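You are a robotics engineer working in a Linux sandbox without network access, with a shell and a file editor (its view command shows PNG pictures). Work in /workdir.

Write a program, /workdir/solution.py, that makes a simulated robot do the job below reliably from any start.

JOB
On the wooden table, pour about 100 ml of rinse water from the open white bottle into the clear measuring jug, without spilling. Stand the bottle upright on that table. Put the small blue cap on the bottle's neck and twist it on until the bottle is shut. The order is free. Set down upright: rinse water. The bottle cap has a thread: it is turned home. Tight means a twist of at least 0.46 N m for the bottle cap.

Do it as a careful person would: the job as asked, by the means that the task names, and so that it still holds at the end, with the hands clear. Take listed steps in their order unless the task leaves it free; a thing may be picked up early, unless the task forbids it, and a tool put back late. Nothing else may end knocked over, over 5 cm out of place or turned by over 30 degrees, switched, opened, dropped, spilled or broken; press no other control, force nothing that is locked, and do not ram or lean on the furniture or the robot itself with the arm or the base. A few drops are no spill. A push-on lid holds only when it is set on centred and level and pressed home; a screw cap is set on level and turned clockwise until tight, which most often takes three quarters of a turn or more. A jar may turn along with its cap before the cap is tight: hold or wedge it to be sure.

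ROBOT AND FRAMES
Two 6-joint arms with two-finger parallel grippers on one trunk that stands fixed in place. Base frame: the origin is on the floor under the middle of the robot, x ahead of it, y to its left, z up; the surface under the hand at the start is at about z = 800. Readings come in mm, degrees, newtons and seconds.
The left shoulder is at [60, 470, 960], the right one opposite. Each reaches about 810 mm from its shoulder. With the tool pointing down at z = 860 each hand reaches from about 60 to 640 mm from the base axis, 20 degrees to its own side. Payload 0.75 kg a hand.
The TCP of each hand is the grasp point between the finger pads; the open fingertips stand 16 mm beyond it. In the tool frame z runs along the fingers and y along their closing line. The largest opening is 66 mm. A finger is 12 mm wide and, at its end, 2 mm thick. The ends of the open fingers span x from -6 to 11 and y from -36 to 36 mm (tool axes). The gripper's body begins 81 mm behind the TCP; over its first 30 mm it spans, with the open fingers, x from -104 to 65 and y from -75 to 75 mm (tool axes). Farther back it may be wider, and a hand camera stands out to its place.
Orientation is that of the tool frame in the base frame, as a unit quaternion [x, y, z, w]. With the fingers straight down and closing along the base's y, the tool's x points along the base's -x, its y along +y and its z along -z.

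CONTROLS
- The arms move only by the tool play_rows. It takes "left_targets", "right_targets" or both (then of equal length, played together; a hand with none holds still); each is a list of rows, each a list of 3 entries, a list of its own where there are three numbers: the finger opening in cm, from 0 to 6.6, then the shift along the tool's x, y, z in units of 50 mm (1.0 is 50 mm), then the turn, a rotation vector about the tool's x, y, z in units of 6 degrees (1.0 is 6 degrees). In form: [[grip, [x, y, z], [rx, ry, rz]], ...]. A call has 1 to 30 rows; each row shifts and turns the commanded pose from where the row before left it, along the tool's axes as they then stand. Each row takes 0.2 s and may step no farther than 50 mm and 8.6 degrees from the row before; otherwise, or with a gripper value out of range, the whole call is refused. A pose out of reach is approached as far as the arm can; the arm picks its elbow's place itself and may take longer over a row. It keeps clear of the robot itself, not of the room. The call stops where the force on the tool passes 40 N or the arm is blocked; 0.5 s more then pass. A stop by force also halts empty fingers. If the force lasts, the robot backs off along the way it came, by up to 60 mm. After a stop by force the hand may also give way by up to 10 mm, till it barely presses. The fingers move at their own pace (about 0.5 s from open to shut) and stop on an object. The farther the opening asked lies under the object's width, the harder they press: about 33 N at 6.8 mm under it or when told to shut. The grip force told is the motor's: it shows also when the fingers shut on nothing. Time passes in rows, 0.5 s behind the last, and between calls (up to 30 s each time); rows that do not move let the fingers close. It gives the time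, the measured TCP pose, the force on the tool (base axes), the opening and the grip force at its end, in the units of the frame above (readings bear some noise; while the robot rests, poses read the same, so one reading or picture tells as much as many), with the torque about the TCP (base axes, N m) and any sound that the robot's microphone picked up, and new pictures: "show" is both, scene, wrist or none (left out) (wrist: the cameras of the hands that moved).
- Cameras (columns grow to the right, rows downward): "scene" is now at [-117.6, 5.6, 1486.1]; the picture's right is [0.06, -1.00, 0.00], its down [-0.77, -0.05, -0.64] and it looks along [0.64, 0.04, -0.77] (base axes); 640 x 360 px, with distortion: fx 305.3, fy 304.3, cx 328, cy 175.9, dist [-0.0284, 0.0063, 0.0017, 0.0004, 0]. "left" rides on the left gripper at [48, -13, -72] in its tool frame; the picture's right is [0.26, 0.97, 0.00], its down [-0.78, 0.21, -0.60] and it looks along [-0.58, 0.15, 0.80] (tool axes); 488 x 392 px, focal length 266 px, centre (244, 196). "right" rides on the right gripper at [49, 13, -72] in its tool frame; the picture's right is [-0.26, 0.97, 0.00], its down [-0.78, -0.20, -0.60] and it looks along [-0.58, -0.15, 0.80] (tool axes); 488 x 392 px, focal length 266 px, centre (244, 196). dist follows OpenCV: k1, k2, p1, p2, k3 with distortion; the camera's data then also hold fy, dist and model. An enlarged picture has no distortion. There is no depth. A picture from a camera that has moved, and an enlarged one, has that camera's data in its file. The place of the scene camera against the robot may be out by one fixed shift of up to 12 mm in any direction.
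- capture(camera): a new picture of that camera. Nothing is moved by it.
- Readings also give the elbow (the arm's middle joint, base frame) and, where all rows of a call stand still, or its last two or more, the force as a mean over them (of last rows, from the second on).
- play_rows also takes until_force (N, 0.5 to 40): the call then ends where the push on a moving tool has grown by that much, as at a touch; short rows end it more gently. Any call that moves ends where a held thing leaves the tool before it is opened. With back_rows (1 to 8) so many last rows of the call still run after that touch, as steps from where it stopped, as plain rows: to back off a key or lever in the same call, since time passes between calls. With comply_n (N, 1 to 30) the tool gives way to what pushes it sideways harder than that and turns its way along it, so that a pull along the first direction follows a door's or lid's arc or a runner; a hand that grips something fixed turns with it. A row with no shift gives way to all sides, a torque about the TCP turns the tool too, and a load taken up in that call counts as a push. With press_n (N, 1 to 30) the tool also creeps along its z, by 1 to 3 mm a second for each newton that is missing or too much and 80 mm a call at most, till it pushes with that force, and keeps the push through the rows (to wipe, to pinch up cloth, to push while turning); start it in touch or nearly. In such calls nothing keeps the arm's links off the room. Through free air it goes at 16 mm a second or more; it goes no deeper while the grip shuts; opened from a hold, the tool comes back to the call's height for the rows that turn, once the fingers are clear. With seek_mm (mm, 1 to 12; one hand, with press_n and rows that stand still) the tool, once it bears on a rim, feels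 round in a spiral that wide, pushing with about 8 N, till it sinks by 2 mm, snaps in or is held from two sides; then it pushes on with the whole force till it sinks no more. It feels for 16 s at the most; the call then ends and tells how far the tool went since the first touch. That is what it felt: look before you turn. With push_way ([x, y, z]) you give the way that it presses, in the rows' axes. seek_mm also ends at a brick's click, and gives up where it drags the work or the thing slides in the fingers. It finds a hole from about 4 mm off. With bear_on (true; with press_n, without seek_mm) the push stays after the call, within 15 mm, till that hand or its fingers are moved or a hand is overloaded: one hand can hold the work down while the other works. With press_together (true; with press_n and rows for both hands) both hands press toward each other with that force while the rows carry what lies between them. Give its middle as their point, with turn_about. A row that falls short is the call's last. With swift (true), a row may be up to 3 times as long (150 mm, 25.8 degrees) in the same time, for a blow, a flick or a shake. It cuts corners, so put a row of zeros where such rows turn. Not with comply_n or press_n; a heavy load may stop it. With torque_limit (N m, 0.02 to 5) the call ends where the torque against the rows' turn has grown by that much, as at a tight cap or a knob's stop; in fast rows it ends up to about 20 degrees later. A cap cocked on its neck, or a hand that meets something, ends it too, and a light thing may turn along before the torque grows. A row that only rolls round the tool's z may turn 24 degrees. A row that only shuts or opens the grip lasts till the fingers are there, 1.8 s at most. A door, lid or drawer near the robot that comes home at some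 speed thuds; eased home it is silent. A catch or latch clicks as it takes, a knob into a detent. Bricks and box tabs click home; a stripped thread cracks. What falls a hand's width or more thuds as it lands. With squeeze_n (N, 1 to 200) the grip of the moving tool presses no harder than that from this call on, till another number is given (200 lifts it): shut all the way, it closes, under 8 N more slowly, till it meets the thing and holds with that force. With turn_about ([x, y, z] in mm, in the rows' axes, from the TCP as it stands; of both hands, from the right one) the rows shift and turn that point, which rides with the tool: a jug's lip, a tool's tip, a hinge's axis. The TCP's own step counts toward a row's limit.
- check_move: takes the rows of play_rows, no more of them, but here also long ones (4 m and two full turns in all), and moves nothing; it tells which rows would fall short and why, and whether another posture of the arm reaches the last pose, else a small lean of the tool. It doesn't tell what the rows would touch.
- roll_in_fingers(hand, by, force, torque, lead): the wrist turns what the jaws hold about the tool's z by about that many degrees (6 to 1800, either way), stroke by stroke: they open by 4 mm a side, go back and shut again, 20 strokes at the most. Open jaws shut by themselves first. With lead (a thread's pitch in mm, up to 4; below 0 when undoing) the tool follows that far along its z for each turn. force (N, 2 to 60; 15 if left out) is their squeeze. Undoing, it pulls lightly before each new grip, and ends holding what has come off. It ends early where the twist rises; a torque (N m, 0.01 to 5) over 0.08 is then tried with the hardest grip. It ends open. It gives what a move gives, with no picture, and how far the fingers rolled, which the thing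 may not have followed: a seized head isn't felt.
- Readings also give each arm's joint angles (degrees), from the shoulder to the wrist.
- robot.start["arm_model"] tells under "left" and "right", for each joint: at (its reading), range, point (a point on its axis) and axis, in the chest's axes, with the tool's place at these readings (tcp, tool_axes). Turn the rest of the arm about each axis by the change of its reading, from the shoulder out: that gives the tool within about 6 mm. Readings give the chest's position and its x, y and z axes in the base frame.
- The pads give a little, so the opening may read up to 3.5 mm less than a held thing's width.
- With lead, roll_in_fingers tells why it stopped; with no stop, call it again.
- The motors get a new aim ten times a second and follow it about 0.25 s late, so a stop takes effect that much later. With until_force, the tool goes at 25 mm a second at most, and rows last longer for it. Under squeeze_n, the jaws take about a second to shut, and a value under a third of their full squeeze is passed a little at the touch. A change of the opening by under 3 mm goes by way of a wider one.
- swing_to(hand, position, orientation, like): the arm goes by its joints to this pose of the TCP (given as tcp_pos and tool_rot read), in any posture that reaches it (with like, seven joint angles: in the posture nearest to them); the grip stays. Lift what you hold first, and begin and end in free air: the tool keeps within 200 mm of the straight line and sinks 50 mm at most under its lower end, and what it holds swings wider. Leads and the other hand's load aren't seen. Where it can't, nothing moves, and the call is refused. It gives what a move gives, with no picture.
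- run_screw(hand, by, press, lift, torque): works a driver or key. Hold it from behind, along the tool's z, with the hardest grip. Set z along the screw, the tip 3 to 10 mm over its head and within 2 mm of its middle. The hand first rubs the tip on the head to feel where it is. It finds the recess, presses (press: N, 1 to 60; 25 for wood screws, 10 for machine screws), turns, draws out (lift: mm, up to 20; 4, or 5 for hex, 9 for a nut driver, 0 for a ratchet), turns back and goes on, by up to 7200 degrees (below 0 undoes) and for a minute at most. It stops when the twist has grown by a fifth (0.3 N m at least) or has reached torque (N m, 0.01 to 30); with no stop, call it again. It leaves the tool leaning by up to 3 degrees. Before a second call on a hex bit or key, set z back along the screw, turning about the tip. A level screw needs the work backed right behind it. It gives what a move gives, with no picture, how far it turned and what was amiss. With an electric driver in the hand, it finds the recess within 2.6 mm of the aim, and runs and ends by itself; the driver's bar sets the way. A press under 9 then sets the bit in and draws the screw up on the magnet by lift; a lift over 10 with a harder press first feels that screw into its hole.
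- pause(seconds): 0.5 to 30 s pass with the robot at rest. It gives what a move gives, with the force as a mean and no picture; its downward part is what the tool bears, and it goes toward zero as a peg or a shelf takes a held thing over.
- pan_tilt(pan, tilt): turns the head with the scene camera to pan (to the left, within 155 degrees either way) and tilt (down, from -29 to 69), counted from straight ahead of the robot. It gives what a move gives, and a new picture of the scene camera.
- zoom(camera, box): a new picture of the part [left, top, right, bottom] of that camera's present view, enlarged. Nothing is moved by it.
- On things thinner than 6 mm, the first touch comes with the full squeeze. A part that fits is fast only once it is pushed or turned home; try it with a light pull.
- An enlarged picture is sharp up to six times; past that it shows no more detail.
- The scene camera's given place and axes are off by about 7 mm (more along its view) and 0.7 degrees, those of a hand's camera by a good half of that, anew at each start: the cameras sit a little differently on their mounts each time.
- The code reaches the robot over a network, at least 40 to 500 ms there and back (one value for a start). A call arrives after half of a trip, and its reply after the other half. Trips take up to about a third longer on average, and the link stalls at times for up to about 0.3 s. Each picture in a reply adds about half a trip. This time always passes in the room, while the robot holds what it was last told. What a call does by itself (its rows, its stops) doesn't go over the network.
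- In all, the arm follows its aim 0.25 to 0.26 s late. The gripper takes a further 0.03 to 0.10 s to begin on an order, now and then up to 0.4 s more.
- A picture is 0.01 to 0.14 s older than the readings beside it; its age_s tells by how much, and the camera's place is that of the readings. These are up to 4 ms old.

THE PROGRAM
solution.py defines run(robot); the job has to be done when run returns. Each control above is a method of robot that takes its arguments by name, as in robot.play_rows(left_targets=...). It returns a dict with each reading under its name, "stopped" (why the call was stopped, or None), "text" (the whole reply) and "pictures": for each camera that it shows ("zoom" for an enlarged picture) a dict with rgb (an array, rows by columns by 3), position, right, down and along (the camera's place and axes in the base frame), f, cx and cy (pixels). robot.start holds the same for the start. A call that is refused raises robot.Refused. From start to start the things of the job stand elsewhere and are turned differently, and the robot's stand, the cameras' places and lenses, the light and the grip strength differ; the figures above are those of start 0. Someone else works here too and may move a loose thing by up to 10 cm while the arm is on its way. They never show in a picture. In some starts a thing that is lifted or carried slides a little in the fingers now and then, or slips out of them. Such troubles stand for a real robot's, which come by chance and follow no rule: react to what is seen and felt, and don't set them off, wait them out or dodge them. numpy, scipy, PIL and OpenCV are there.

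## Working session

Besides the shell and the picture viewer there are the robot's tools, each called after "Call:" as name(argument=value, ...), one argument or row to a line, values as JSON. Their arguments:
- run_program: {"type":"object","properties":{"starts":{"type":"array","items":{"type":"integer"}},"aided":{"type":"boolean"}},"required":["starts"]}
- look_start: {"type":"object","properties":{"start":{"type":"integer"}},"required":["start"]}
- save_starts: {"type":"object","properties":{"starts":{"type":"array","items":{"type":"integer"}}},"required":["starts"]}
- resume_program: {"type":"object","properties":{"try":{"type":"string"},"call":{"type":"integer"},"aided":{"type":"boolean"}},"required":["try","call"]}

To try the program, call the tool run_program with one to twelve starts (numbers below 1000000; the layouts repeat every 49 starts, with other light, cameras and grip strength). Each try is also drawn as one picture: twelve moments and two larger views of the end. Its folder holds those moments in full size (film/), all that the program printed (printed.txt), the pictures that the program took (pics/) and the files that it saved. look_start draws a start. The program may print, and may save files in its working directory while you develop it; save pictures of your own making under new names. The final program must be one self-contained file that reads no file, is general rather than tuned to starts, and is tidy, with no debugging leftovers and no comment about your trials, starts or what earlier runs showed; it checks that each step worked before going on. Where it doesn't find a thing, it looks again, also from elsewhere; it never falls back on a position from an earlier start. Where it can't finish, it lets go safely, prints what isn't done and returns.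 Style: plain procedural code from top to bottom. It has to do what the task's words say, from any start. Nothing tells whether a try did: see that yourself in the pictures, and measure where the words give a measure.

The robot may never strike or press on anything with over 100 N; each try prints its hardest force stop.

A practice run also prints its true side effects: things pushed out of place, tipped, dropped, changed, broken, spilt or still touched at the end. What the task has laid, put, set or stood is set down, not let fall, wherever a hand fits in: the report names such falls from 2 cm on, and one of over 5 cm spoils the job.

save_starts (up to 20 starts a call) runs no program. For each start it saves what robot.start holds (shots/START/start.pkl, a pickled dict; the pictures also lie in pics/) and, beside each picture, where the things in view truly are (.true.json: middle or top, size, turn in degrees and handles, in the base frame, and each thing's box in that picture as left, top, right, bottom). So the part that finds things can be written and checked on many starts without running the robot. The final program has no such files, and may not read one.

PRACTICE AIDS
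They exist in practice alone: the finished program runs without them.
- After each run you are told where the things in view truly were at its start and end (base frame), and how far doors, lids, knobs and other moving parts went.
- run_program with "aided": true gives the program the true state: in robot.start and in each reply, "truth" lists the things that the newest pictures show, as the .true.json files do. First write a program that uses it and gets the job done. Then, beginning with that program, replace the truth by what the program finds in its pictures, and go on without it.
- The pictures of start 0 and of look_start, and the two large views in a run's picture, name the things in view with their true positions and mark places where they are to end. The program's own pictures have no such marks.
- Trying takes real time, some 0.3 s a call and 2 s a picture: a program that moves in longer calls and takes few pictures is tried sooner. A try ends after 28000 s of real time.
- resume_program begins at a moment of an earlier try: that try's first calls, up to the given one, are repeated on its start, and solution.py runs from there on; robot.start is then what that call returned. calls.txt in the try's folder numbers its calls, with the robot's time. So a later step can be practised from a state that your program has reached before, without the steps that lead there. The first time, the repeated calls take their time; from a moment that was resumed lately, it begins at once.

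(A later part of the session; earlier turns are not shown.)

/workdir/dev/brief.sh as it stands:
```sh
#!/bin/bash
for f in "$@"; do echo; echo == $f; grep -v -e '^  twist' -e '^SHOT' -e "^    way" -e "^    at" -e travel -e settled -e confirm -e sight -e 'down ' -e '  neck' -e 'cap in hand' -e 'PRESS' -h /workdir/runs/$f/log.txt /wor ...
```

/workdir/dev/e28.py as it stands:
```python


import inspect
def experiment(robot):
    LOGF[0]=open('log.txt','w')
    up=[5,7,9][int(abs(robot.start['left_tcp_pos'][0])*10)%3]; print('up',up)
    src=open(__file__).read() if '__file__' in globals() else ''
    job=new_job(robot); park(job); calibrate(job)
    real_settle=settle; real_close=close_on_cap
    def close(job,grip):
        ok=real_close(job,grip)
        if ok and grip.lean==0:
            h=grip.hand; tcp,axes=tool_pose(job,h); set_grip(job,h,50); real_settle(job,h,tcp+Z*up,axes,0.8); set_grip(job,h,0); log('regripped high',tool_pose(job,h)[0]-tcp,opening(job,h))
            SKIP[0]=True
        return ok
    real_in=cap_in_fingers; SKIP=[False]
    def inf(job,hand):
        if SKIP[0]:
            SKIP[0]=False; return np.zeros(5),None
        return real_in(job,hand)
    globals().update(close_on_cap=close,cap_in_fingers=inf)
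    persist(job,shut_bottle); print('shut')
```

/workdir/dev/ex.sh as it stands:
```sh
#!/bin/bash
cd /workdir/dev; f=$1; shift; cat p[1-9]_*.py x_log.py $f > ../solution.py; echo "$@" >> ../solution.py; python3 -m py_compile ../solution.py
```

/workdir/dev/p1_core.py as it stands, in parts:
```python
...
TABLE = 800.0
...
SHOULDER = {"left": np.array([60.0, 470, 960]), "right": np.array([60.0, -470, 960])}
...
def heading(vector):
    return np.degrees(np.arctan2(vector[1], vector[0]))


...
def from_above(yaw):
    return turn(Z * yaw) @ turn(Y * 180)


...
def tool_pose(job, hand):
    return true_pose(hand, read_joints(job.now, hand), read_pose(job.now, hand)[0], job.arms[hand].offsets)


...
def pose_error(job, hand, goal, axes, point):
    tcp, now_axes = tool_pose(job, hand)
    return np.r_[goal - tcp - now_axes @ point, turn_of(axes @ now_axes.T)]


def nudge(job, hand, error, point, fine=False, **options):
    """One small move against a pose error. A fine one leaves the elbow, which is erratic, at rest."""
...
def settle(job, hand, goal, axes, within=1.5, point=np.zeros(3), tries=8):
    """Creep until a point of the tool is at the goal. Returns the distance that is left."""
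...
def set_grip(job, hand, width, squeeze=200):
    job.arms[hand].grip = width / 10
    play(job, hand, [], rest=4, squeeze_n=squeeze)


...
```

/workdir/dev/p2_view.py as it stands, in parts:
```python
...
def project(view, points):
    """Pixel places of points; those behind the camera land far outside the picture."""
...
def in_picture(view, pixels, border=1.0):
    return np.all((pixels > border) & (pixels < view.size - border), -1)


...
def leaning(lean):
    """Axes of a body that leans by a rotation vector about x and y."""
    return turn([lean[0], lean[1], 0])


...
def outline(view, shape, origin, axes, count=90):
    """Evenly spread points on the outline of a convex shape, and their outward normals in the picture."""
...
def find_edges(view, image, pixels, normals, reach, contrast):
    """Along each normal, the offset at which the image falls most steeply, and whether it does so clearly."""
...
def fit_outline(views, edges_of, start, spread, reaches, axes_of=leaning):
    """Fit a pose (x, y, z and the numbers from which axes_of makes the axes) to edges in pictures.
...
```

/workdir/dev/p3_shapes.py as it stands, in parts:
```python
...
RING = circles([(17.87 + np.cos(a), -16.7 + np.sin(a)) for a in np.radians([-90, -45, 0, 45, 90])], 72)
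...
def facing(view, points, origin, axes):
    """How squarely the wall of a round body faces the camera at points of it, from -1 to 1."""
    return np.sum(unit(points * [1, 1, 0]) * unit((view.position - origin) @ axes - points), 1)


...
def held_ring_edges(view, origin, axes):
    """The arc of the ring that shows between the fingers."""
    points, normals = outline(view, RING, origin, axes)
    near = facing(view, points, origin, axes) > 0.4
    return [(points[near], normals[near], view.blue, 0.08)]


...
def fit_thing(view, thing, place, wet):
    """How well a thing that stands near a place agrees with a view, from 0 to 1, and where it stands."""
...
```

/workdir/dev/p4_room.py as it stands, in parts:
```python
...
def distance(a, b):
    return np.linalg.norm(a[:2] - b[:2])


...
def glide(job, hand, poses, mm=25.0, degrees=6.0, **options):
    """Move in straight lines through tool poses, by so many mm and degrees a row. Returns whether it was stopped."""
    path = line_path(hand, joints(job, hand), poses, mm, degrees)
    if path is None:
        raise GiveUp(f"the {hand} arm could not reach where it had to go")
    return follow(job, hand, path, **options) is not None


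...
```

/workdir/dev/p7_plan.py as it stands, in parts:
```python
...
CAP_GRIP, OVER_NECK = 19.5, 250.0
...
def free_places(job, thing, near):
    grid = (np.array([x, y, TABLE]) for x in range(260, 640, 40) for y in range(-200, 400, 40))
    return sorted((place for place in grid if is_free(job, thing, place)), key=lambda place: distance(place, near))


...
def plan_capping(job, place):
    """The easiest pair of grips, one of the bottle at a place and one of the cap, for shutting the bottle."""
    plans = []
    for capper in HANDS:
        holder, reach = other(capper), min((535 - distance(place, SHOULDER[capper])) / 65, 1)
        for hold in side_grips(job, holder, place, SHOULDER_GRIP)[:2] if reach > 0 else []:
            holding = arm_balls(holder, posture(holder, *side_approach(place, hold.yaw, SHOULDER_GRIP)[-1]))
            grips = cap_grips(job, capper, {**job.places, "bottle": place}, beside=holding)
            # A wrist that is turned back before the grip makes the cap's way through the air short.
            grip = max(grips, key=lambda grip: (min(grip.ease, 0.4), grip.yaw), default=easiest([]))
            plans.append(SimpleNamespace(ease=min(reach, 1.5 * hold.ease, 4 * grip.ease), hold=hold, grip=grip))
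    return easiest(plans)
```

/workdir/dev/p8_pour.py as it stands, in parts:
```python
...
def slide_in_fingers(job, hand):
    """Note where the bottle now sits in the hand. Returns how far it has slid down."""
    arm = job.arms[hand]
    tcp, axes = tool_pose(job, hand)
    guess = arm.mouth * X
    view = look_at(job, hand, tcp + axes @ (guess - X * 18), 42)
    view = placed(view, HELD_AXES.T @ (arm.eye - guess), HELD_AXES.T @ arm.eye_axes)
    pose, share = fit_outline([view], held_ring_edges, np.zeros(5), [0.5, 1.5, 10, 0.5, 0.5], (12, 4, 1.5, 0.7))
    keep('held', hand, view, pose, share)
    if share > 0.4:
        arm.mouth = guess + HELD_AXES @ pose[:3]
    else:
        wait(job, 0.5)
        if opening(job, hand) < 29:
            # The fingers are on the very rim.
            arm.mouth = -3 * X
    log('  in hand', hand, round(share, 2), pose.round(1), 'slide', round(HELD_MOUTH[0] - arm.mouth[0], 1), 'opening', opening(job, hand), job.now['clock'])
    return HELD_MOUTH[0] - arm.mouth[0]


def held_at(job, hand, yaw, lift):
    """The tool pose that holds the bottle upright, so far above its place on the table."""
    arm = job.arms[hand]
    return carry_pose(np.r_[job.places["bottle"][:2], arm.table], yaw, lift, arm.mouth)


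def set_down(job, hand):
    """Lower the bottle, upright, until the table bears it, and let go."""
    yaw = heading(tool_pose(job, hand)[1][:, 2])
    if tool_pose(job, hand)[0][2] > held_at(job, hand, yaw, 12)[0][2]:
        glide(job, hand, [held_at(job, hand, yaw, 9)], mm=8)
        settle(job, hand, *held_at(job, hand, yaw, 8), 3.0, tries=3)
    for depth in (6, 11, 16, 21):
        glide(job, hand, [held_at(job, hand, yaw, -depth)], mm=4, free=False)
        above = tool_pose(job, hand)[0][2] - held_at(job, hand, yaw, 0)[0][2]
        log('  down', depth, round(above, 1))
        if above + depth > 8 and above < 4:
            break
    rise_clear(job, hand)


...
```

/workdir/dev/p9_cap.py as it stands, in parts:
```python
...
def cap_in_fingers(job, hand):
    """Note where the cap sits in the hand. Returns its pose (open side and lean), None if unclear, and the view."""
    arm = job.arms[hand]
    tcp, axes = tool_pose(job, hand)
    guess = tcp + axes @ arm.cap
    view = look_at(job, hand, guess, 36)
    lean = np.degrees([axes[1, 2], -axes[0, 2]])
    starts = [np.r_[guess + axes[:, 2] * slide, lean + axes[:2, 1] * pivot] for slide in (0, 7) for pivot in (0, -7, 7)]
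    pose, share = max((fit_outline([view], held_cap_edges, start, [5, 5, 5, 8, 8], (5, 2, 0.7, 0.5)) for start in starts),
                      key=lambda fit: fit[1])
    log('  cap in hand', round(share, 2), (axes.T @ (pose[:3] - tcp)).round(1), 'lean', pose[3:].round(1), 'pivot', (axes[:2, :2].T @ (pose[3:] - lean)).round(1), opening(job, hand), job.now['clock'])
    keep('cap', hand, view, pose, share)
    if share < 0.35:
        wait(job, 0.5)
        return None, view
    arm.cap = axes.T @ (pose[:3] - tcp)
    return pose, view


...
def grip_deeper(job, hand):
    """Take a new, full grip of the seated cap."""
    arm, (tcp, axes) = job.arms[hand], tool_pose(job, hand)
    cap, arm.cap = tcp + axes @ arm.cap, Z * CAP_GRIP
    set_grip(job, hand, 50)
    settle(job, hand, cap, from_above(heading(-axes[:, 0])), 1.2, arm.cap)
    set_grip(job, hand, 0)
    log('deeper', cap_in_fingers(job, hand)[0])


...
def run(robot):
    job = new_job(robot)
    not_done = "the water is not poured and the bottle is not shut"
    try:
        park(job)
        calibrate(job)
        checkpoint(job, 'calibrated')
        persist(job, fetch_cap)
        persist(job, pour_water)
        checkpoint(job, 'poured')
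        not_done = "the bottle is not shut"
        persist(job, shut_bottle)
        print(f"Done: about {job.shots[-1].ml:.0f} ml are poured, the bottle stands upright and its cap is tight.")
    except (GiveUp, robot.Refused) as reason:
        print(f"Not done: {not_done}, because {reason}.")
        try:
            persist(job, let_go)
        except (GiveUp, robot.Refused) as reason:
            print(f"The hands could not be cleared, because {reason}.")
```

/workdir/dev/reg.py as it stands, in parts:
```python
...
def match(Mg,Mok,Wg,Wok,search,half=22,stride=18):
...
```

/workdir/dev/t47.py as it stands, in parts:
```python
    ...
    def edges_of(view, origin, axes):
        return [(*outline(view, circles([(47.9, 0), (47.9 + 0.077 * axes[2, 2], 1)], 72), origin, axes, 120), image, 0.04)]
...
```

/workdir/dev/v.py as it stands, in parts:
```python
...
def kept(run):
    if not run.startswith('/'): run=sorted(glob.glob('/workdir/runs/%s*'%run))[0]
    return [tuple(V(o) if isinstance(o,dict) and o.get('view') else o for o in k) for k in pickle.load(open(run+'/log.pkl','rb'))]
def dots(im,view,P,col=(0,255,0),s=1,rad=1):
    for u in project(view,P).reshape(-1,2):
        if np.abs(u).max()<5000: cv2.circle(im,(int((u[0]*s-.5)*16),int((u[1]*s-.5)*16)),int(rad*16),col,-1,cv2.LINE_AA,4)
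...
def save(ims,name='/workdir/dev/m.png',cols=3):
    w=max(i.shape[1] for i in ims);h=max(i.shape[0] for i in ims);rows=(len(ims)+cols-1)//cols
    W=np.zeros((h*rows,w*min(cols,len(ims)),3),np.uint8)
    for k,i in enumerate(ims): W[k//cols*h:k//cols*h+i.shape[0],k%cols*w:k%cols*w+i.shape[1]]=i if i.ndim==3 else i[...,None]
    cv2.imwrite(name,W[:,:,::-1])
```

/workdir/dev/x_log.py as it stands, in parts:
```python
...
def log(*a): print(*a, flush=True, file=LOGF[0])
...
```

```bash
cd /workdir; grep -B14 -A10 -m1 STOPPED runs/057_start55/log.txt | cut -c1-200; echo; cat runs/05[56]_start*/log.txt runs/04[67]_start*/log.txt | grep '  down' | awk '{c[$2]++; if ($2>=16) print}END{for(k in c) print "n",k,c[k]}' | tr '\n' ';'
```

```text
  settled left 0 [ 0.3  0.7 -2.5  0.3  0.5 -0. ] [-0.02 -0.9   0.56 -0.27 -0.11  0.1 ]
  sight bottle left 0.98 [440.6 101.  987.1] [ 0.6 -0.1  0.5]
  settled left 3 [-1.  -0.2  0.7  0.  -0.1  0. ] [-0.15 -1.59  0.67 -0.27 -0.2   0.06]
  sight bottle left 0.95 [440.7 101.2 987.4] [0.1 0.2 0.3]
  settled left 1 [-0.5  0.1 -0.6  0.2  0.1 -0. ] [-0.12 -1.66  0.95 -0.37 -0.26  0.06]
  settled left 0 [-0.5  0.1 -0.6  0.2  0.1 -0. ] [-0.12 -1.66  0.95 -0.37 -0.26  0.06]
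gripped left 30.0 33.3 247.9
  in hand left 1.0 [-0.1  0.6 -0.6 -0.   0.1] slide 0.6 opening 30.0 247.9
  confirm jug scene 0.97 [ 547.3 -233.2  800. ]
  carried 0 True [-1.8  0.4  0.6]
  in hand left 0.67 [ 0.4  1.3 -2.9  0.1 -0.4] slide 3.5 opening 28.1 251.2
  carried 1 True [ 0.8  0.8 -2.1]
  in hand left 0.63 [ 0.4  1.3 -0.   0.1 -0.4] slide 3.5 opening 28.0 254.4
  settled left 2 [ -0.3   1.2 -11.2   1.7   0.7  -0.2] [-0.45  2.4   0.78 -2.5  -1.71 -0.43]
STOPPED left stopped in row 6 (left hand): the force on the tool passed its limit at 40 N (the readings 262.2 [-4.4, 1.5, -0.1] [23.8 33.2 96.3 87.5 92.7 50.3]
  down 6 19.4
STOPPED left stopped in row 7 (left hand): the force on the tool passed its limit at 40 N (the readings 264.5 [-4.7, 2.1, 0.4] [23.7 33.2 96.4 87.8 92.6 49.6]
  down 11 19.2
STOPPED left stopped in row 7 (left hand): the force on the tool passed its limit at 40 N (the readings 266.7 [-4.9, 1.0, -0.4] [23.7 33.2 96.6 88.2 92.4 48.8]
  down 16 19.2
STOPPED left stopped in row 7 (left hand): the force on the tool passed its limit at 40 N (the readings 268.8 [-5.0, 1.9, -0.9] [23.6 33.3 96.6 88.3 92.4 48.3]
  down 21 19.1
  travel left [  0. -12.  80.   0. 100.   0.] [-7, 4, 8]
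  confirm bottle scene 0.89 [373.5 123.5 800. ]
  confirm jug scene 0.97 [ 547.3 -233.2  800. ]

  down 16 -4.6;  down 16 -3.1;  down 16 4.0;  down 16 -3.4;  down 16 8.7;  down 21 8.7;  down 16 -4.5;  down 16 -3.6;  down 16 -3.3;  down 16 6.1;  down 21 2.0;  down 16 -3.6;n 6 76;n 11 73;n 16 10;n 21 2;
```

```bash
cd /workdir/dev; cat > t56.py <<'E'
from v import *
import re
rows=[]
for f in sorted(glob.glob('/workdir/runs/0[45][0-9]_start*/log.txt')):
    w0=None
    for l in open(f):
        if l.startswith('gripped'): w0=float(l.split()[2])
        m=re.match(r'  in hand \w+ ([\d.]+) \[(.*)\] slide ([-\d.]+) opening ([\d.]+)',l)
        if m and w0: rows.append((float(m[3]),float(m[4]),float(m[4])-w0,float(m[1]),f.split('/')[3],m[2]))
rows.sort()
import collections
B=collections.defaultdict(list)
for r in rows: B[int(np.floor(r[0]))].append(r)
for k in sorted(B):
    a=np.array([r[:4] for r in B[k]]); print(k,len(a),'open',a[:,1].min(),a[:,1].max(),'d',a[:,2].min().round(1),a[:,2].max().round(1),'share',a[:,3].min(),a[:,3].max())
print([r for r in rows if r[3]<.72])
K=[k for k in kept('057_start55') if k[0]=='held']
ims=[]
for k in K[-6:]:
    _,h,view,pose,share=k; im=view.rgb.copy(); p,n,_,_=held_ring_edges(view,pose[:3],leaning(pose[3:]))[0]; dots(im,view,pose[:3]+p@leaning(pose[3:]).T); ims.append(im); print(pose.round(1),share)
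save(ims)
E
python3 t56.py
```

```text
-3 1 open 30.9 30.9 d 0.0 0.0 share 1.0 1.0
-2 28 open 30.1 32.3 d -0.4 0.0 share 0.9 1.0
-1 151 open 29.9 30.9 d -0.8 0.0 share 0.87 1.0
0 288 open 29.3 30.8 d -0.9 0.4 share 0.8 1.0
1 246 open 29.3 30.6 d -2.7 0.4 share 0.83 1.0
2 124 open 29.3 30.6 d -0.9 0.2 share 0.83 1.0
3 69 open 28.0 30.6 d -3.0 0.2 share 0.63 1.0
4 38 open 29.0 30.5 d -3.2 0.1 share 0.63 1.0
5 14 open 28.9 29.5 d -1.7 -0.6 share 0.83 1.0
6 4 open 29.2 29.4 d -1.0 -0.6 share 0.9 0.93
7 3 open 28.6 28.7 d -1.6 -1.5 share 0.9 0.97
8 7 open 28.5 28.9 d -1.4 -1.2 share 0.77 0.97
9 5 open 28.7 31.3 d -1.6 1.2 share 0.63 0.9
10 5 open 28.4 29.0 d -1.7 -1.5 share 0.87 0.93
11 3 open 28.3 28.6 d -2.0 -1.5 share 0.8 0.93
12 1 open 28.4 28.4 d -2.1 -2.1 share 0.83 0.83
13 3 open 27.8 28.4 d -2.1 -1.8 share 0.87 0.93
15 1 open 28.3 28.3 d -1.8 -1.8 share 0.87 0.87
16 2 open 27.4 27.5 d -2.2 -2.1 share 0.8 0.9
20 2 open 28.2 28.3 d -2.3 -2.2 share 0.0 0.87
[(3.5, 28.0, -2.0, 0.63, '057_start55', ' 0.4  1.3 -0.   0.1 -0.4'), (3.5, 28.1, -1.8999999999999986, 0.67, '057_start55', ' 0.4  1.3 -2.9  0.1 -0.4'), (4.4, 30.5, 0.10000000000000142, 0.63, '046_start20', ' 0.3  0.3 -4.   0.2 -0.3'), (9.1, 31.3, 1.1999999999999993, 0.63, '046_start14', ' 0.4 -1.3 -8.2  0.1 -0.3'), (20.0, 28.2, -2.3000000000000007, 0.0, '056_start54', '-0.  -0.8 -2.2  0.   0. ')]
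[ 0.2  0.1 -0.   0.1 -0.2] 0.9666666666666667
[ 0.2  0.   0.3  0.1 -0.2] 0.9333333333333333
[ 0.4  0.3 -6.  -0.1 -0.3] 0.8666666666666667
[-0.1  0.6 -0.6 -0.   0.1] 1.0
[ 0.4  1.3 -2.9  0.1 -0.4] 0.6666666666666666
[ 0.4  1.3 -0.   0.1 -0.4] 0.6333333333333333
```

View /workdir/dev/m.png

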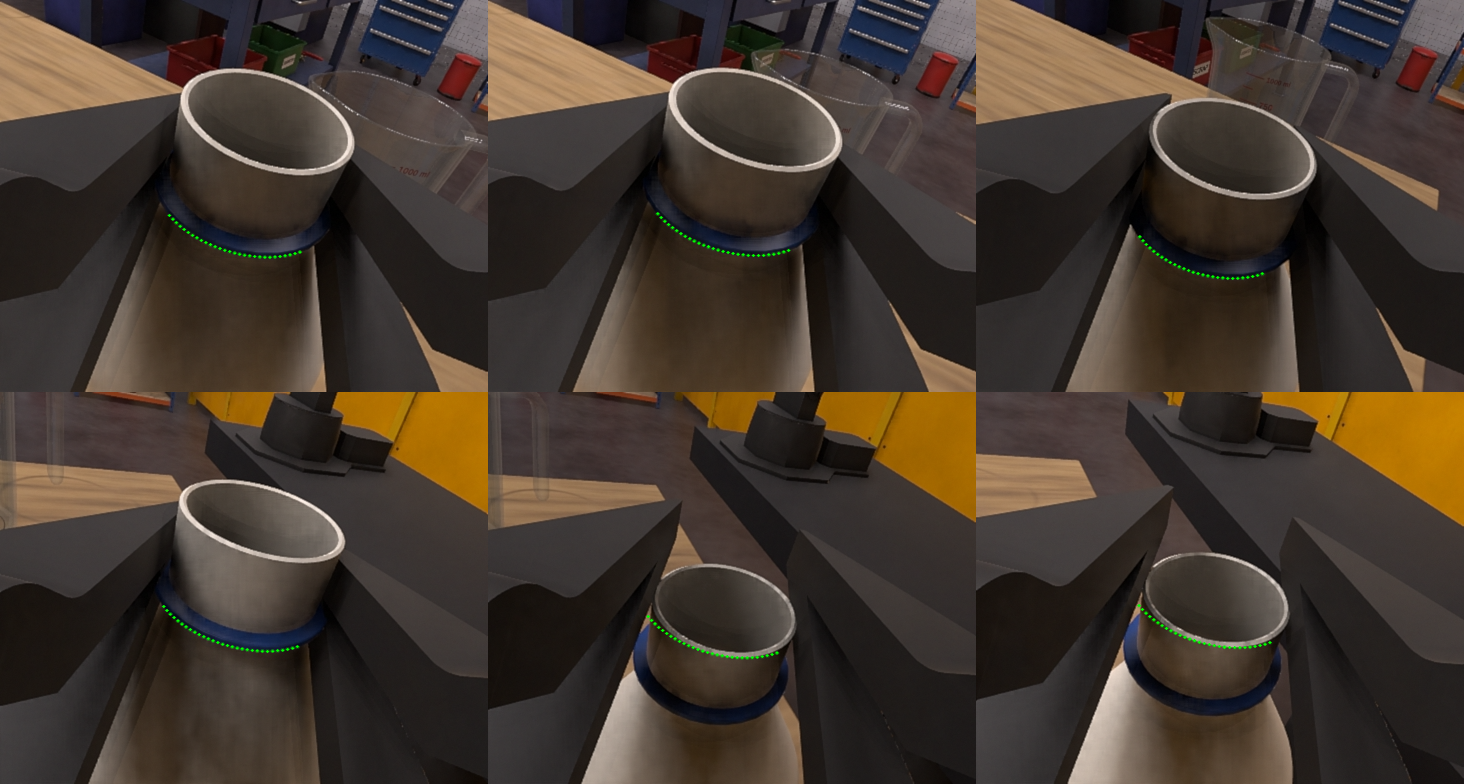

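```bash
cd /workdir/dev; cat > t57.py <<'E'
from v import *
def edges(view, origin, axes):
    points, normals = outline(view, RING, origin, axes)
    near = facing(view, points, origin, axes) > 0.4
    return [(points[near], normals[near], np.maximum(view.blue, 0), 0.08)]
ims=[]; D=[]
for d in sorted(glob.glob('/workdir/runs/04[67]_start*')+glob.glob('/workdir/runs/05[4-7]_start*')):
    for k in kept(d):
        if k[0]!='held': continue
        _,h,view,pose,share=k
        fits=[fit_outline([view],edges,[0,0,-s,0,0],[0.5,1.5,10,0.5,0.5],(12,4,1.5,0.7)) for s in (0,14)]
        p,s=max(fits,key=lambda f:f[1]); D.append((p[2]-pose[2],s,share))
        if abs(p[2]-pose[2])>1.2 or s<0.7:
            print(d[14:],pose.round(1),round(share,2),'->',[(f[0][2].round(1),round(f[1],2)) for f in fits])
            im=view.rgb.copy(); P=edges(view,p[:3],leaning(p[3:]))[0][0]; dots(im,view,p[:3]+P@leaning(p[3:]).T); ims.append(im)
D=np.array(D); print(len(D),np.percentile(D[:,0],[1,10,50,90,99]).round(2),np.percentile(D[:,1],[0,1,10,50]),np.percentile(D[:,2],[0,1,10,50]))
save([cv2.resize(i,None,fx=.7,fy=.7) for i in ims[:12]],cols=4)
E
time python3 t57.py
```

```text
046_start14 [ 0.4 -1.3 -8.2  0.1 -0.3] 0.63 -> [(-8.1, 0.6), (-8.1, 0.6)]
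046_start4 [0. 0. 0. 0. 0.] 0.0 -> [(0.0, 0.0), (-26.3, 0.8)]
056_start54 [-0.  -0.8 -2.2  0.   0. ] 0.0 -> [(0.0, 0.0), (-24.7, 0.8)]
057_start55 [ 0.4  1.3 -2.9  0.1 -0.4] 0.67 -> [(0.0, 0.0), (-21.9, 0.8)]
057_start55 [ 0.4  1.3 -0.   0.1 -0.4] 0.63 -> [(-19.1, 0.77), (-19.3, 0.7)]
871 [-0.2  -0.08 -0.    0.12  0.3 ] [0.6        0.8        0.93333333 0.96666667] [0.         0.8        0.9        0.96666667]
real	1m35.847s
user	1m33.162s
sys	0m1.609s
```

View /workdir/dev/m.png

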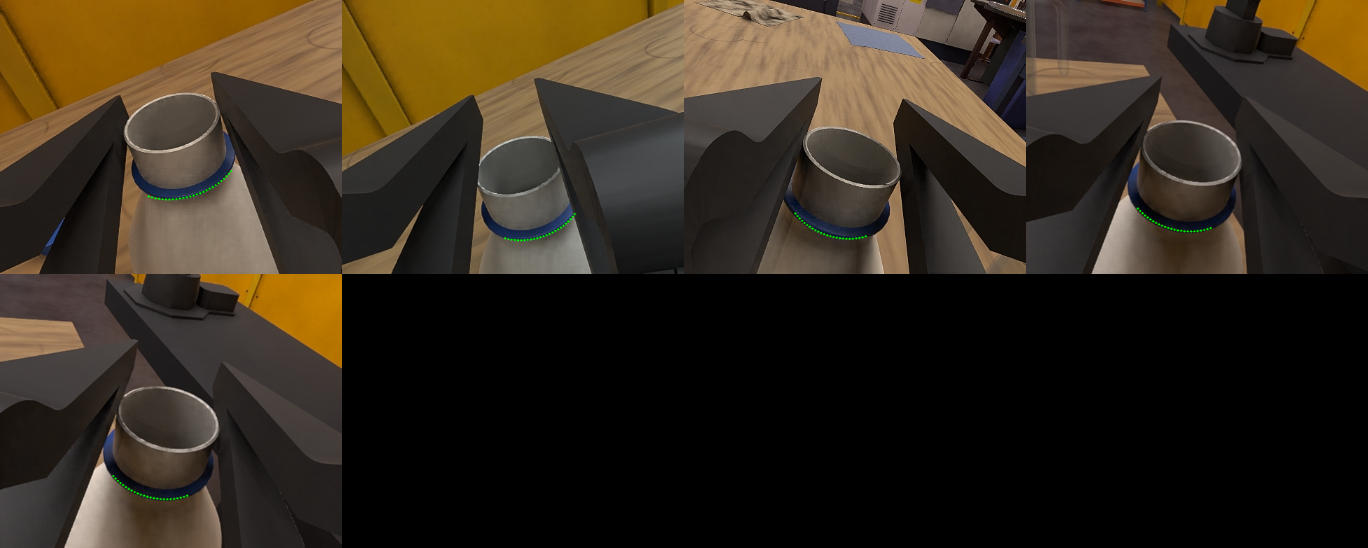

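```bash
cd /workdir/dev; python3 - <<'E'
def sub(f,a,b):
    s=open(f).read(); assert s.count(a)==1,(f,a,s.count(a)); open(f,'w').write(s.replace(a,b))
sub('p3_shapes.py','''    """The arc of the ring that shows between the fingers."""
    points, normals = outline(view, RING, origin, axes)
    near = facing(view, points, origin, axes) > 0.4
    return [(points[near], normals[near], view.blue, 0.08)]
''','''    """The arc of the ring that shows between the fingers. Only true blue counts, or the white rim would pass for it."""
    points, normals = outline(view, RING, origin, axes)
    near = facing(view, points, origin, axes) > 0.4
    return [(points[near], normals[near], np.maximum(view.blue, 0), 0.08)]
''')
sub('p8_pour.py','''    pose, share = fit_outline([view], held_ring_edges, np.zeros(5), [0.5, 1.5, 10, 0.5, 0.5], (12, 4, 1.5, 0.7))
''','''    pose, share = best_fit(view, held_ring_edges, [[0, 0, -slide, 0, 0] for slide in (0, 14)], [0.5, 1.5, 10, 0.5, 0.5],
                           (12, 4, 1.5, 0.7))
''')
sub('p9_cap.py','''    pose, share = max((fit_outline([view], held_cap_edges, start, [5, 5, 5, 8, 8], (5, 2, 0.7, 0.5)) for start in starts),
                      key=lambda fit: fit[1])
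''','''    pose, share = best_fit(view, held_cap_edges, starts, [5, 5, 5, 8, 8], (5, 2, 0.7, 0.5))
''')
s=open('p2_view.py').read()
s+='''

def best_fit(view, edges_of, starts, spread, reaches):
    return max((fit_outline([view], edges_of, start, spread, reaches) for start in starts), key=lambda fit: fit[1])
'''
open('p2_view.py','w').write(s)
sub('p8_pour.py','''        glide(job, hand, [held_at(job, hand, yaw, -depth)], mm=4, free=False)
''','''        stopped = glide(job, hand, [held_at(job, hand, yaw, -depth)], mm=4, free=False)
''')
sub('p8_pour.py',"        if above + depth > 8 and above < 4:","        if stopped or above + depth > 8 and above < 4:")
sub('p9_cap.py','''    """Take a new, full grip of the seated cap."""
    arm, (tcp, axes) = job.arms[hand], tool_pose(job, hand)
    cap, arm.cap = tcp + axes @ arm.cap, Z * CAP_GRIP
    set_grip(job, hand, 50)
    settle(job, hand, cap, from_above(heading(-axes[:, 0])), 1.2, arm.cap)
    set_grip(job, hand, 0)
''','''    """Take a new, full grip of the seated cap, and bear down on it again."""
    arm, (tcp, axes) = job.arms[hand], tool_pose(job, hand)
    cap, level, arm.cap = tcp + axes @ arm.cap, from_above(heading(-axes[:, 0])), Z * CAP_GRIP
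    set_grip(job, hand, 50)
    settle(job, hand, cap, level, 1.2, arm.cap)
    set_grip(job, hand, 0)
    nudge(job, hand, pose_error(job, hand, cap - Z * 5, level, arm.cap), arm.cap, free=False)
''')
sub('p7_plan.py',"min((535 - distance(place, SHOULDER[capper])) / 65, 1)","min((505 - distance(place, SHOULDER[capper])) / 30, 1)")
E
grep -n 'fit_outline(' p*.py | cut -c1-120
```

```text
p2_view.py:140:def fit_outline(views, edges_of, start, spread, reaches, axes_of=leaning):
p2_view.py:177:    return max((fit_outline([view], edges_of, start, spread, reaches) for start in starts), key=lambda fi
p3_shapes.py:76:        pose, share = fit_outline([view], partial(water_edges, image), pose, [30, 30, 0.05, 20], reaches
p3_shapes.py:100:    pose, share = fit_outline([view], edges_of, [*place[:2], TABLE + height, 0, 0], [30, 30, 0.05, 0.05
p6_find.py:85:    pose, share = fit_outline([view], edges_of, [*guess, 0, 0], [20, 20, depth_spread, 0.1, 0.1], (9, 4, 1
p9_cap.py:104:    pose, share = fit_outline([view], lambda *seen: ring_edges(*seen, hiding), np.r_[mouth, 0, 0], [5, 5, 
p9_cap.py:226:        pose, share = fit_outline([view], cap_edges, [*guess, 0, 0], [1, 1, 4, 2, 2], (5, 3))
```

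```bash
cd /workdir/dev; python3 - <<'E'
import re
def sub(f,a,b):
    s=open(f).read(); assert s.count(a)==1,(f,a,s.count(a)); open(f,'w').write(s.replace(a,b))
s=open('p2_view.py').read()
a=s.index('def fit_outline'); b=s.index('def best_fit')
s=s[:a]+'''def fit_outline(view, edges_of, start, spread, reaches, axes_of=leaning):
    """Fit a pose (x, y, z and the numbers from which axes_of makes the axes) to edges in a picture.

    edges_of(view, origin, axes) lists (points, normals, image, contrast); `spread` tells how far each
    number may be from `start`; the search narrows through `reaches`, in mm.
    Returns the pose, and the share of the edge points in view that agree with it.
    """
    def misses(x):
        return np.sum((project(view, x[:3] + points @ axes_of(x[3:]).T) - found) * normals, 1) / noise

    def residuals(x):
        miss = misses(x)
        return np.r_[np.sign(miss) * np.sqrt(np.log1p(miss ** 2)), (x - start) / spread]

    pose = np.array(start, float)
    for reach in reaches:
        origin, axes = pose[:3], axes_of(pose[3:])
        scale = view.focal[0] / max((origin - view.position) @ view.axes[:, 2], 30.0)
        matches, sought, noise = np.zeros((0, 7)), 0, max(0.15 * reach * scale, 0.6)
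        for points, normals, image, contrast in edges_of(view, origin, axes):
            if len(points):
                pixels = project(view, origin + points @ axes.T)
                offsets, clear = find_edges(view, image, pixels, normals, max(reach * scale, 2), contrast)
                matches = np.vstack([matches, np.c_[points, normals, pixels + normals * offsets[:, None]][clear]])
                sought += in_picture(view, pixels, 3).sum()
        if len(matches) < 12:
            return pose, 0.0
        points, normals, found = np.hsplit(matches, [3, 5])
        pose = least_squares(residuals, pose, x_scale=np.minimum(spread, 1), max_nfev=25).x
    return pose, np.sum(np.abs(misses(pose)) < 2.0) / max(sought, 30)


'''+s[b:]
open('p2_view.py','w').write(s)
for f in ['p2_view.py','p3_shapes.py','p6_find.py','p9_cap.py']:
    s=open(f).read(); open(f,'w').write(s.replace('fit_outline([view],','fit_outline(view,'))
sub('p7_plan.py','''    grid = (np.array([x, y, TABLE]) for x in range(260, 640, 40) for y in range(-200, 400, 40))
''','''    nearest = max(job.table[:, 0].min() + 75, 260)
    grid = (np.array([x, y, TABLE]) for x in np.arange(nearest, 640, 40) for y in range(-200, 400, 40))
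''')
E
grep -n -A1 'fit_outline(view' p[369]*.py | cut -c1-150; sed -n 60,100p mock.py; sed -n 1,25p t9.py
```

```text
p3_shapes.py:76:        pose, share = fit_outline(view, partial(water_edges, image), pose, [30, 30, 0.05, 20], reaches,
p3_shapes.py-77-                                  lambda depth: np.diag([1, 1, *depth]))
--
p3_shapes.py:100:    pose, share = fit_outline(view, edges_of, [*place[:2], TABLE + height, 0, 0], [30, 30, 0.05, 0.05, 0.05],
p3_shapes.py-101-                              (10, 5, 4))
--
p6_find.py:85:    pose, share = fit_outline(view, edges_of, [*guess, 0, 0], [20, 20, depth_spread, 0.1, 0.1], (9, 4, 1.5, 0.7))
p6_find.py-86-    log('  sight', thing, hand, round(share, 2), pose[:3].round(1), (pose[:3] - guess).round(1))
--
p9_cap.py:104:    pose, share = fit_outline(view, lambda *seen: ring_edges(*seen, hiding), np.r_[mouth, 0, 0], [5, 5, 2, 0.3, 0.3],
p9_cap.py-105-                              (6, 2, 0.7, 0.5))
--
p9_cap.py:226:        pose, share = fit_outline(view, cap_edges, [*guess, 0, 0], [1, 1, 4, 2, 2], (5, 3))
p9_cap.py-227-        log('final', round(share, 2), (pose[:3] - guess).round(1), pose[3:].round(1))
                            new=s.pose[name][0]+toward(s.rng.uniform(0,360))*s.rng.uniform(40,100)
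                            if cv2.pointPolygonTest(s.table[:,:2].astype(np.float32),tuple(new[:2]),True)>50 and all(distance(new,o[0])>(140 if 'jug' in (k,name) else 70) for k,o in s.pose.items() if k!=name): break
                        s.pose[name][0]=new; s.moved=True; s.notes.append('moved %s %s'%(name,new.round()))
                balls=arm_balls(h,q,s.open[h])
                s.mingap=min(s.mingap,(gap_between(balls,arm_balls(other(h),s.q[other(h)],s.open[other(h)])),'arms'),(gap_to_posts(balls,posts_but({'jug':s.pose['jug'][0]},'')),'jug'))
                if distance(p,s.pose['bottle'][0])>30 and not (s.held[h] and s.held[h][0]=='bottle'): s.mingap=min(s.mingap,(gap_to_posts(balls,posts_but({'bottle':s.pose['bottle'][0]},'')),'bottle'))
        s.t+=.7
        return s.reply()
    def pause(s,seconds): s.t+=seconds; return s.reply()
def patch(w):
    def calibrate(job):
        p=w.start['pictures']['scene']; job.scene_pose=np.array(p['position']),picture_axes(p); job.table=w.table
    def confirm(job,camera,thing,place):
        ok=distance(place,w.pose[thing][0])<14
        if ok: job.places[thing]=np.r_[w.pose[thing][0][:2],800.]
        return ok
    def search(job,camera,thing,view): return confirm(job,camera,thing,w.pose[thing][0])
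    def sight(job,hand,thing,guess,d): return w.pose[thing][0].copy() if np.linalg.norm(guess-w.pose[thing][0])<15 else None
    def slide_in_fingers(job,hand):
        arm=job.arms[hand]; arm.mouth=w.held[hand][1] if w.held[hand] else -3*X
        return HELD_MOUTH[0]-arm.mouth[0]
    def cap_in_fingers(job,hand):
        if not w.held[hand]: return None,None
        job.arms[hand].cap=w.held[hand][1]; return np.r_[w.pose['cap'][0],0,0],None
    def cap_over_neck(job,hand,mouth): return None if cap_in_fingers(job,hand)[0] is None else w.pose['bottle'][0].copy()
    def measure_shot(job,camera): job.shots[-1].ml=w.ml; return True
    def cap_is_on(job): return True
    def table_tiles(job): return [None]
    def look(job,name): return None
    def checkpoint(job,name): pass
    G.update({k:f for k,f in locals().items() if k!='w'})
trouble=int(sys.argv[1])
for n in map(int,sys.argv[2:]):
    try: w=World(n,trouble)
    except KeyError: continue
    w.seed=n; patch(w); t0=time.process_time(); out=io.StringIO()
    try:
        with contextlib.redirect_stdout(out): G['main'](w)
    except Exception: print(out.getvalue()[-1500:]); traceback.print_exc()
    open(f'/tmp/mock{n}.txt','w').write(out.getvalue()); L=out.getvalue().split('\n')
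    print(n,L[-2][:60],'| t',round(w.t),'calls',w.calls,'cpu',round(time.process_time()-t0),'gap',round(w.mingap[0]),w.mingap[1],'grips',sum(l.startswith('gripped') for l in L),sum(l.startswith('cap gripped') for l in L),w.notes[:5],flush=True)
from v import *
from lay import truth
import pickle
def mkjob(s):
    T=truth(s); d=pickle.load(open(f'/workdir/shots/{s}/start.pkl','rb')); p=d['pictures']['scene']
    t=np.array(T['ring stand']['top'][:2])
    job=new_job(SimpleNamespace(start=d)); job.scene_pose=(np.array(p['position']),picture_axes(p)); job.now={**d,**{h+'_joint angles':np.insert(PARKED,2,0) for h in HANDS}}
    job.table=np.array([np.r_[t+np.array(c)*[650,440],800] for c in ((-1,-1),(1,-1),(1,1),(-1,1))])
    job.places=dict(jug=np.r_[T['measuring jug']['centre'][:2],800.]-12.5*toward(T['measuring jug']['yaw']),bottle=np.r_[T['rinse water bottle']['centre'][:2],800.],cap=np.r_[t+[-430,130],800.])
    return job
def f(g):
    if isinstance(g,SimpleNamespace): return '('+' '.join(f'{k[0:2]}={f(v)}' for k,v in vars(g).items())+')'
    if isinstance(g,str): return g[0]
    if isinstance(g,np.ndarray): return '%d,%d'%tuple(g[:2])
    return '%.2g'%g if abs(g)<1.01 else '%d'%g
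if __name__=='__main__':
  for s in map(int,sys.argv[1:]) if len(sys.argv)>1 else range(49):
    try: job=mkjob(s)
    except KeyError as e: print(s,'missing',e); continue
    t0=time.process_time(); out=[]
    for n in range(3):
        ways={hand:pours(job,hand) for hand in HANDS}
        def plan_from(place):
            return easiest(best_carry(job, hand, side_grips(job, hand, place), ways[hand]) for hand in HANDS if ways[hand])
        plan=plan_from(job.places['bottle']); top=easiest(w for h in HANDS for w in ways[h])
```

```bash
cd /workdir/dev; sed -i 's/fit_outline(\[view\],/fit_outline(view,/' t57.py; python3 - <<'E'
from v import *
for k in kept('056_start51'):
    if k[0]=='confirm':
        _,thing,cam,view,place,found,share=k
        for wet in (False,True):
            s,f=fit_thing(view,thing,place,wet)
            if abs(s-share)<1e-6: break
        print(thing,round(share,2),round(s,2),np.abs(f-found).max().round(2),end='; ')
E
echo; python3 mock.py 0 $(seq 0 2 48) > /tmp/m0.txt 2>&1 & python3 mock.py 0 $(seq 1 2 47) > /tmp/m1.txt 2>&1; wait; cat /tmp/m0.txt /tmp/m1.txt | sed 's/ml are poured, the bottle stands upright and//' | cut -c1-200; for n in $(seq 0 48); do grep -h 'cap plan' /tmp/mock$n.txt | tail -1 | sed -e 's/namespace//g; s/array//g; s/\([0-9]\.[0-9][0-9]\)[0-9]*/\1/g; s/  */ /g' | cut -c10-130; done | sort | head -12
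```

```text
bottle 0.95 0.95 0.0; jug 1.0 1.0 0.0; cap 0.97 0.97 0.0; bottle 0.96 0.96 0.0; jug 1.0 1.0 0.0; jug 0.83 0.83 0.0; cap 0.91 0.91 0.0; jug 1.0 1.0 0.0; jug 0.92 0.92 0.0; jug 0.56 0.56 0.0; jug 0.4 0.4 0.0; bottle 0.95 0.95 0.0; jug 0.9 0.9 0.0; cap 0.97 0.97 0.0; jug 0.25 0.25 0.0; cap 0.98 0.98 0.0; cap 0.96 0.96 0.0; jug 0.91 0.91 0.0; bottle 0.58 0.58 0.0; bottle 0.94 0.94 0.0; bottle 0.93 0.93 0.0; 
0 Done: about 99   | t 203 calls 100 cpu 10 gap 19 jug grips 1 1 []
2 Done: about 100  | t 199 calls 99 cpu 4 gap 19 jug grips 1 1 []
4 Done: about 99   | t 196 calls 98 cpu 8 gap 20 jug grips 1 1 []
6 Done: about 100  | t 209 calls 102 cpu 6 gap 19 jug grips 1 1 []
8 Done: about 100  | t 208 calls 102 cpu 7 gap 19 jug grips 1 1 []
10 Done: about 100  | t 200 calls 100 cpu 9 gap 19 jug grips 1 1 []
12 Done: about 100  | t 238 calls 114 cpu 30 gap 19 jug grips 2 1 []
14 Done: about 99   | t 205 calls 101 cpu 10 gap 20 jug grips 1 1 []
16 Done: about 99   | t 206 calls 101 cpu 8 gap 20 jug grips 1 1 []
18 Done: about 100  | t 267 calls 127 cpu 8 gap 15 jug grips 2 2 []
20 Done: about 100  | t 258 calls 125 cpu 7 gap 15 jug grips 2 2 []
22 Done: about 99   | t 201 calls 100 cpu 5 gap 20 jug grips 1 1 []
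24 Done: about 100  | t 250 calls 119 cpu 10 gap 19 jug grips 2 1 []
26 Done: about 100  | t 199 calls 99 cpu 5 gap 19 jug grips 1 1 []
28 Done: about 99   | t 242 calls 115 cpu 11 gap 20 jug grips 2 1 []
30 Done: about 99   | t 269 calls 127 cpu 14 gap 15 jug grips 3 1 []
32 Done: about 99   | t 236 calls 112 cpu 10 gap 20 jug grips 2 1 []
34 Done: about 99   | t 197 calls 99 cpu 6 gap 20 jug grips 1 1 []
36 Done: about 99   | t 202 calls 99 cpu 8 gap 21 jug grips 1 1 []
38 Done: about 100  | t 201 calls 100 cpu 6 gap 19 jug grips 1 1 []
40 Done: about 100  | t 205 calls 101 cpu 5 gap 19 jug grips 1 1 []
42 Done: about 99   | t 239 calls 113 cpu 8 gap 20 jug grips 2 1 []
44 Done: about 100  | t 201 calls 100 cpu 4 gap 19 jug grips 1 1 []
46 Done: about 99   | t 201 calls 101 cpu 4 gap 20 jug grips 1 1 []
48 Done: about 99   | t 297 calls 139 cpu 14 gap 15 jug grips 3 2 []
1 Done: about 99   | t 205 calls 100 cpu 9 gap 21 jug grips 1 1 []
3 Done: about 100  | t 202 calls 101 cpu 7 gap 19 jug grips 1 1 []
5 Done: about 100  | t 193 calls 99 cpu 4 gap 20 jug grips 1 1 []
7 Done: about 99   | t 265 calls 125 cpu 14 gap 15 jug grips 3 1 []
9 Done: about 100  | t 203 calls 100 cpu 5 gap 19 jug grips 1 1 []
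11 Done: about 100  | t 210 calls 103 cpu 8 gap 19 jug grips 1 1 []
13 Done: about 100  | t 198 calls 99 cpu 7 gap 19 jug grips 1 1 []
15 Done: about 99   | t 196 calls 99 cpu 5 gap 20 jug grips 1 1 []
17 Done: about 100  | t 201 calls 100 cpu 5 gap 19 jug grips 1 1 []
19 Done: about 100  | t 207 calls 102 cpu 7 gap 19 jug grips 1 1 []
21 Done: about 100  | t 243 calls 116 cpu 9 gap 19 jug grips 2 1 []
23 Done: about 99   | t 234 calls 112 cpu 12 gap 20 jug grips 2 1 []
25 Done: about 99   | t 197 calls 100 cpu 5 gap 20 jug grips 1 1 []
27 Done: about 99   | t 197 calls 98 cpu 8 gap 20 jug grips 1 1 []
29 Done: about 100  | t 265 calls 127 cpu 8 gap 15 jug grips 2 2 []
31 Done: about 99   | t 203 calls 100 cpu 7 gap 20 jug grips 1 1 []
33 Done: about 99   | t 199 calls 99 cpu 7 gap 20 jug grips 1 1 []
35 Done: about 100  | t 201 calls 101 cpu 6 gap 19 jug grips 1 1 []
37 Done: about 100  | t 210 calls 103 cpu 7 gap 19 jug grips 1 1 []
39 Done: about 100  | t 199 calls 100 cpu 7 gap 19 jug grips 1 1 []
41 Done: about 99   | t 204 calls 100 cpu 4 gap 21 jug grips 1 1 []
43 Done: about 99   | t 197 calls 99 cpu 5 gap 20 jug grips 1 1 []
45 Done: about 100  | t 252 calls 120 cpu 8 gap 19 jug grips 2 1 []
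47 Done: about 100  | t 266 calls 126 cpu 25 gap 12 jug grips 3 1 []
(ease=0.68, hold=(ease=0.80, place=([394.95, 119.95, 800. ]), yaw=40.41), grip=(ease=1.0, hand='left', yaw=122.17, lean=0
(ease=0.68, hold=(ease=0.80, place=([395., 120., 800.]), yaw=30.41), grip=(ease=1.0, hand='left', yaw=122.17, lean=0)) 88
(ease=0.76, hold=(ease=0.50, place=([324.99, 159.99 , 800. ]), yaw=27.18), grip=(ease=1.0, hand='left', yaw=119.65, lean=
(ease=0.77, hold=(ease=0.51, place=([425., 160., 800.]), yaw=39.91), grip=(ease=0.64, hand='left', yaw=124.79, lean=0)) 1
(ease=0.77, hold=(ease=0.51, place=([425., 160., 800.]), yaw=39.91), grip=(ease=0.64, hand='left', yaw=124.79, lean=0)) 9
(ease=0.77, hold=(ease=0.51, place=([425., 160., 800.]), yaw=39.91), grip=(ease=0.96, hand='left', yaw=124.62, lean=0)) 1
(ease=0.77, hold=(ease=0.51, place=([425., 160., 800.]), yaw=39.91), grip=(ease=0.96, hand='left', yaw=124.62, lean=0)) 1
(ease=0.77, hold=(ease=0.51, place=([425., 160., 800.]), yaw=39.91), grip=(ease=0.96, hand='left', yaw=124.62, lean=0)) 1
(ease=0.77, hold=(ease=0.51, place=([425., 160., 800.]), yaw=79.91), grip=(ease=0.64, hand='left', yaw=124.79, lean=0)) 1
(ease=0.77, hold=(ease=0.51, place=([425.00, 160.00, 800. ]), yaw=39.91), grip=(ease=0.96, hand='left', yaw=124.62, lean=
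(ease=0.80, hold=(ease=1.0, place=([274.99, 40.00, 800. ]), yaw=7.14), grip=(ease=1.0, hand='left', yaw=111.14, lean=0)) 
(ease=0.99, hold=(ease=0.66, place=([394.99, 159.99, 800. ]), yaw=41.99), grip=(ease=0.99, hand='left', yaw=135.96, lean=
```

```bash
cd /workdir/dev; ./ex.sh e28.py ""
```

```text
(no output)
```

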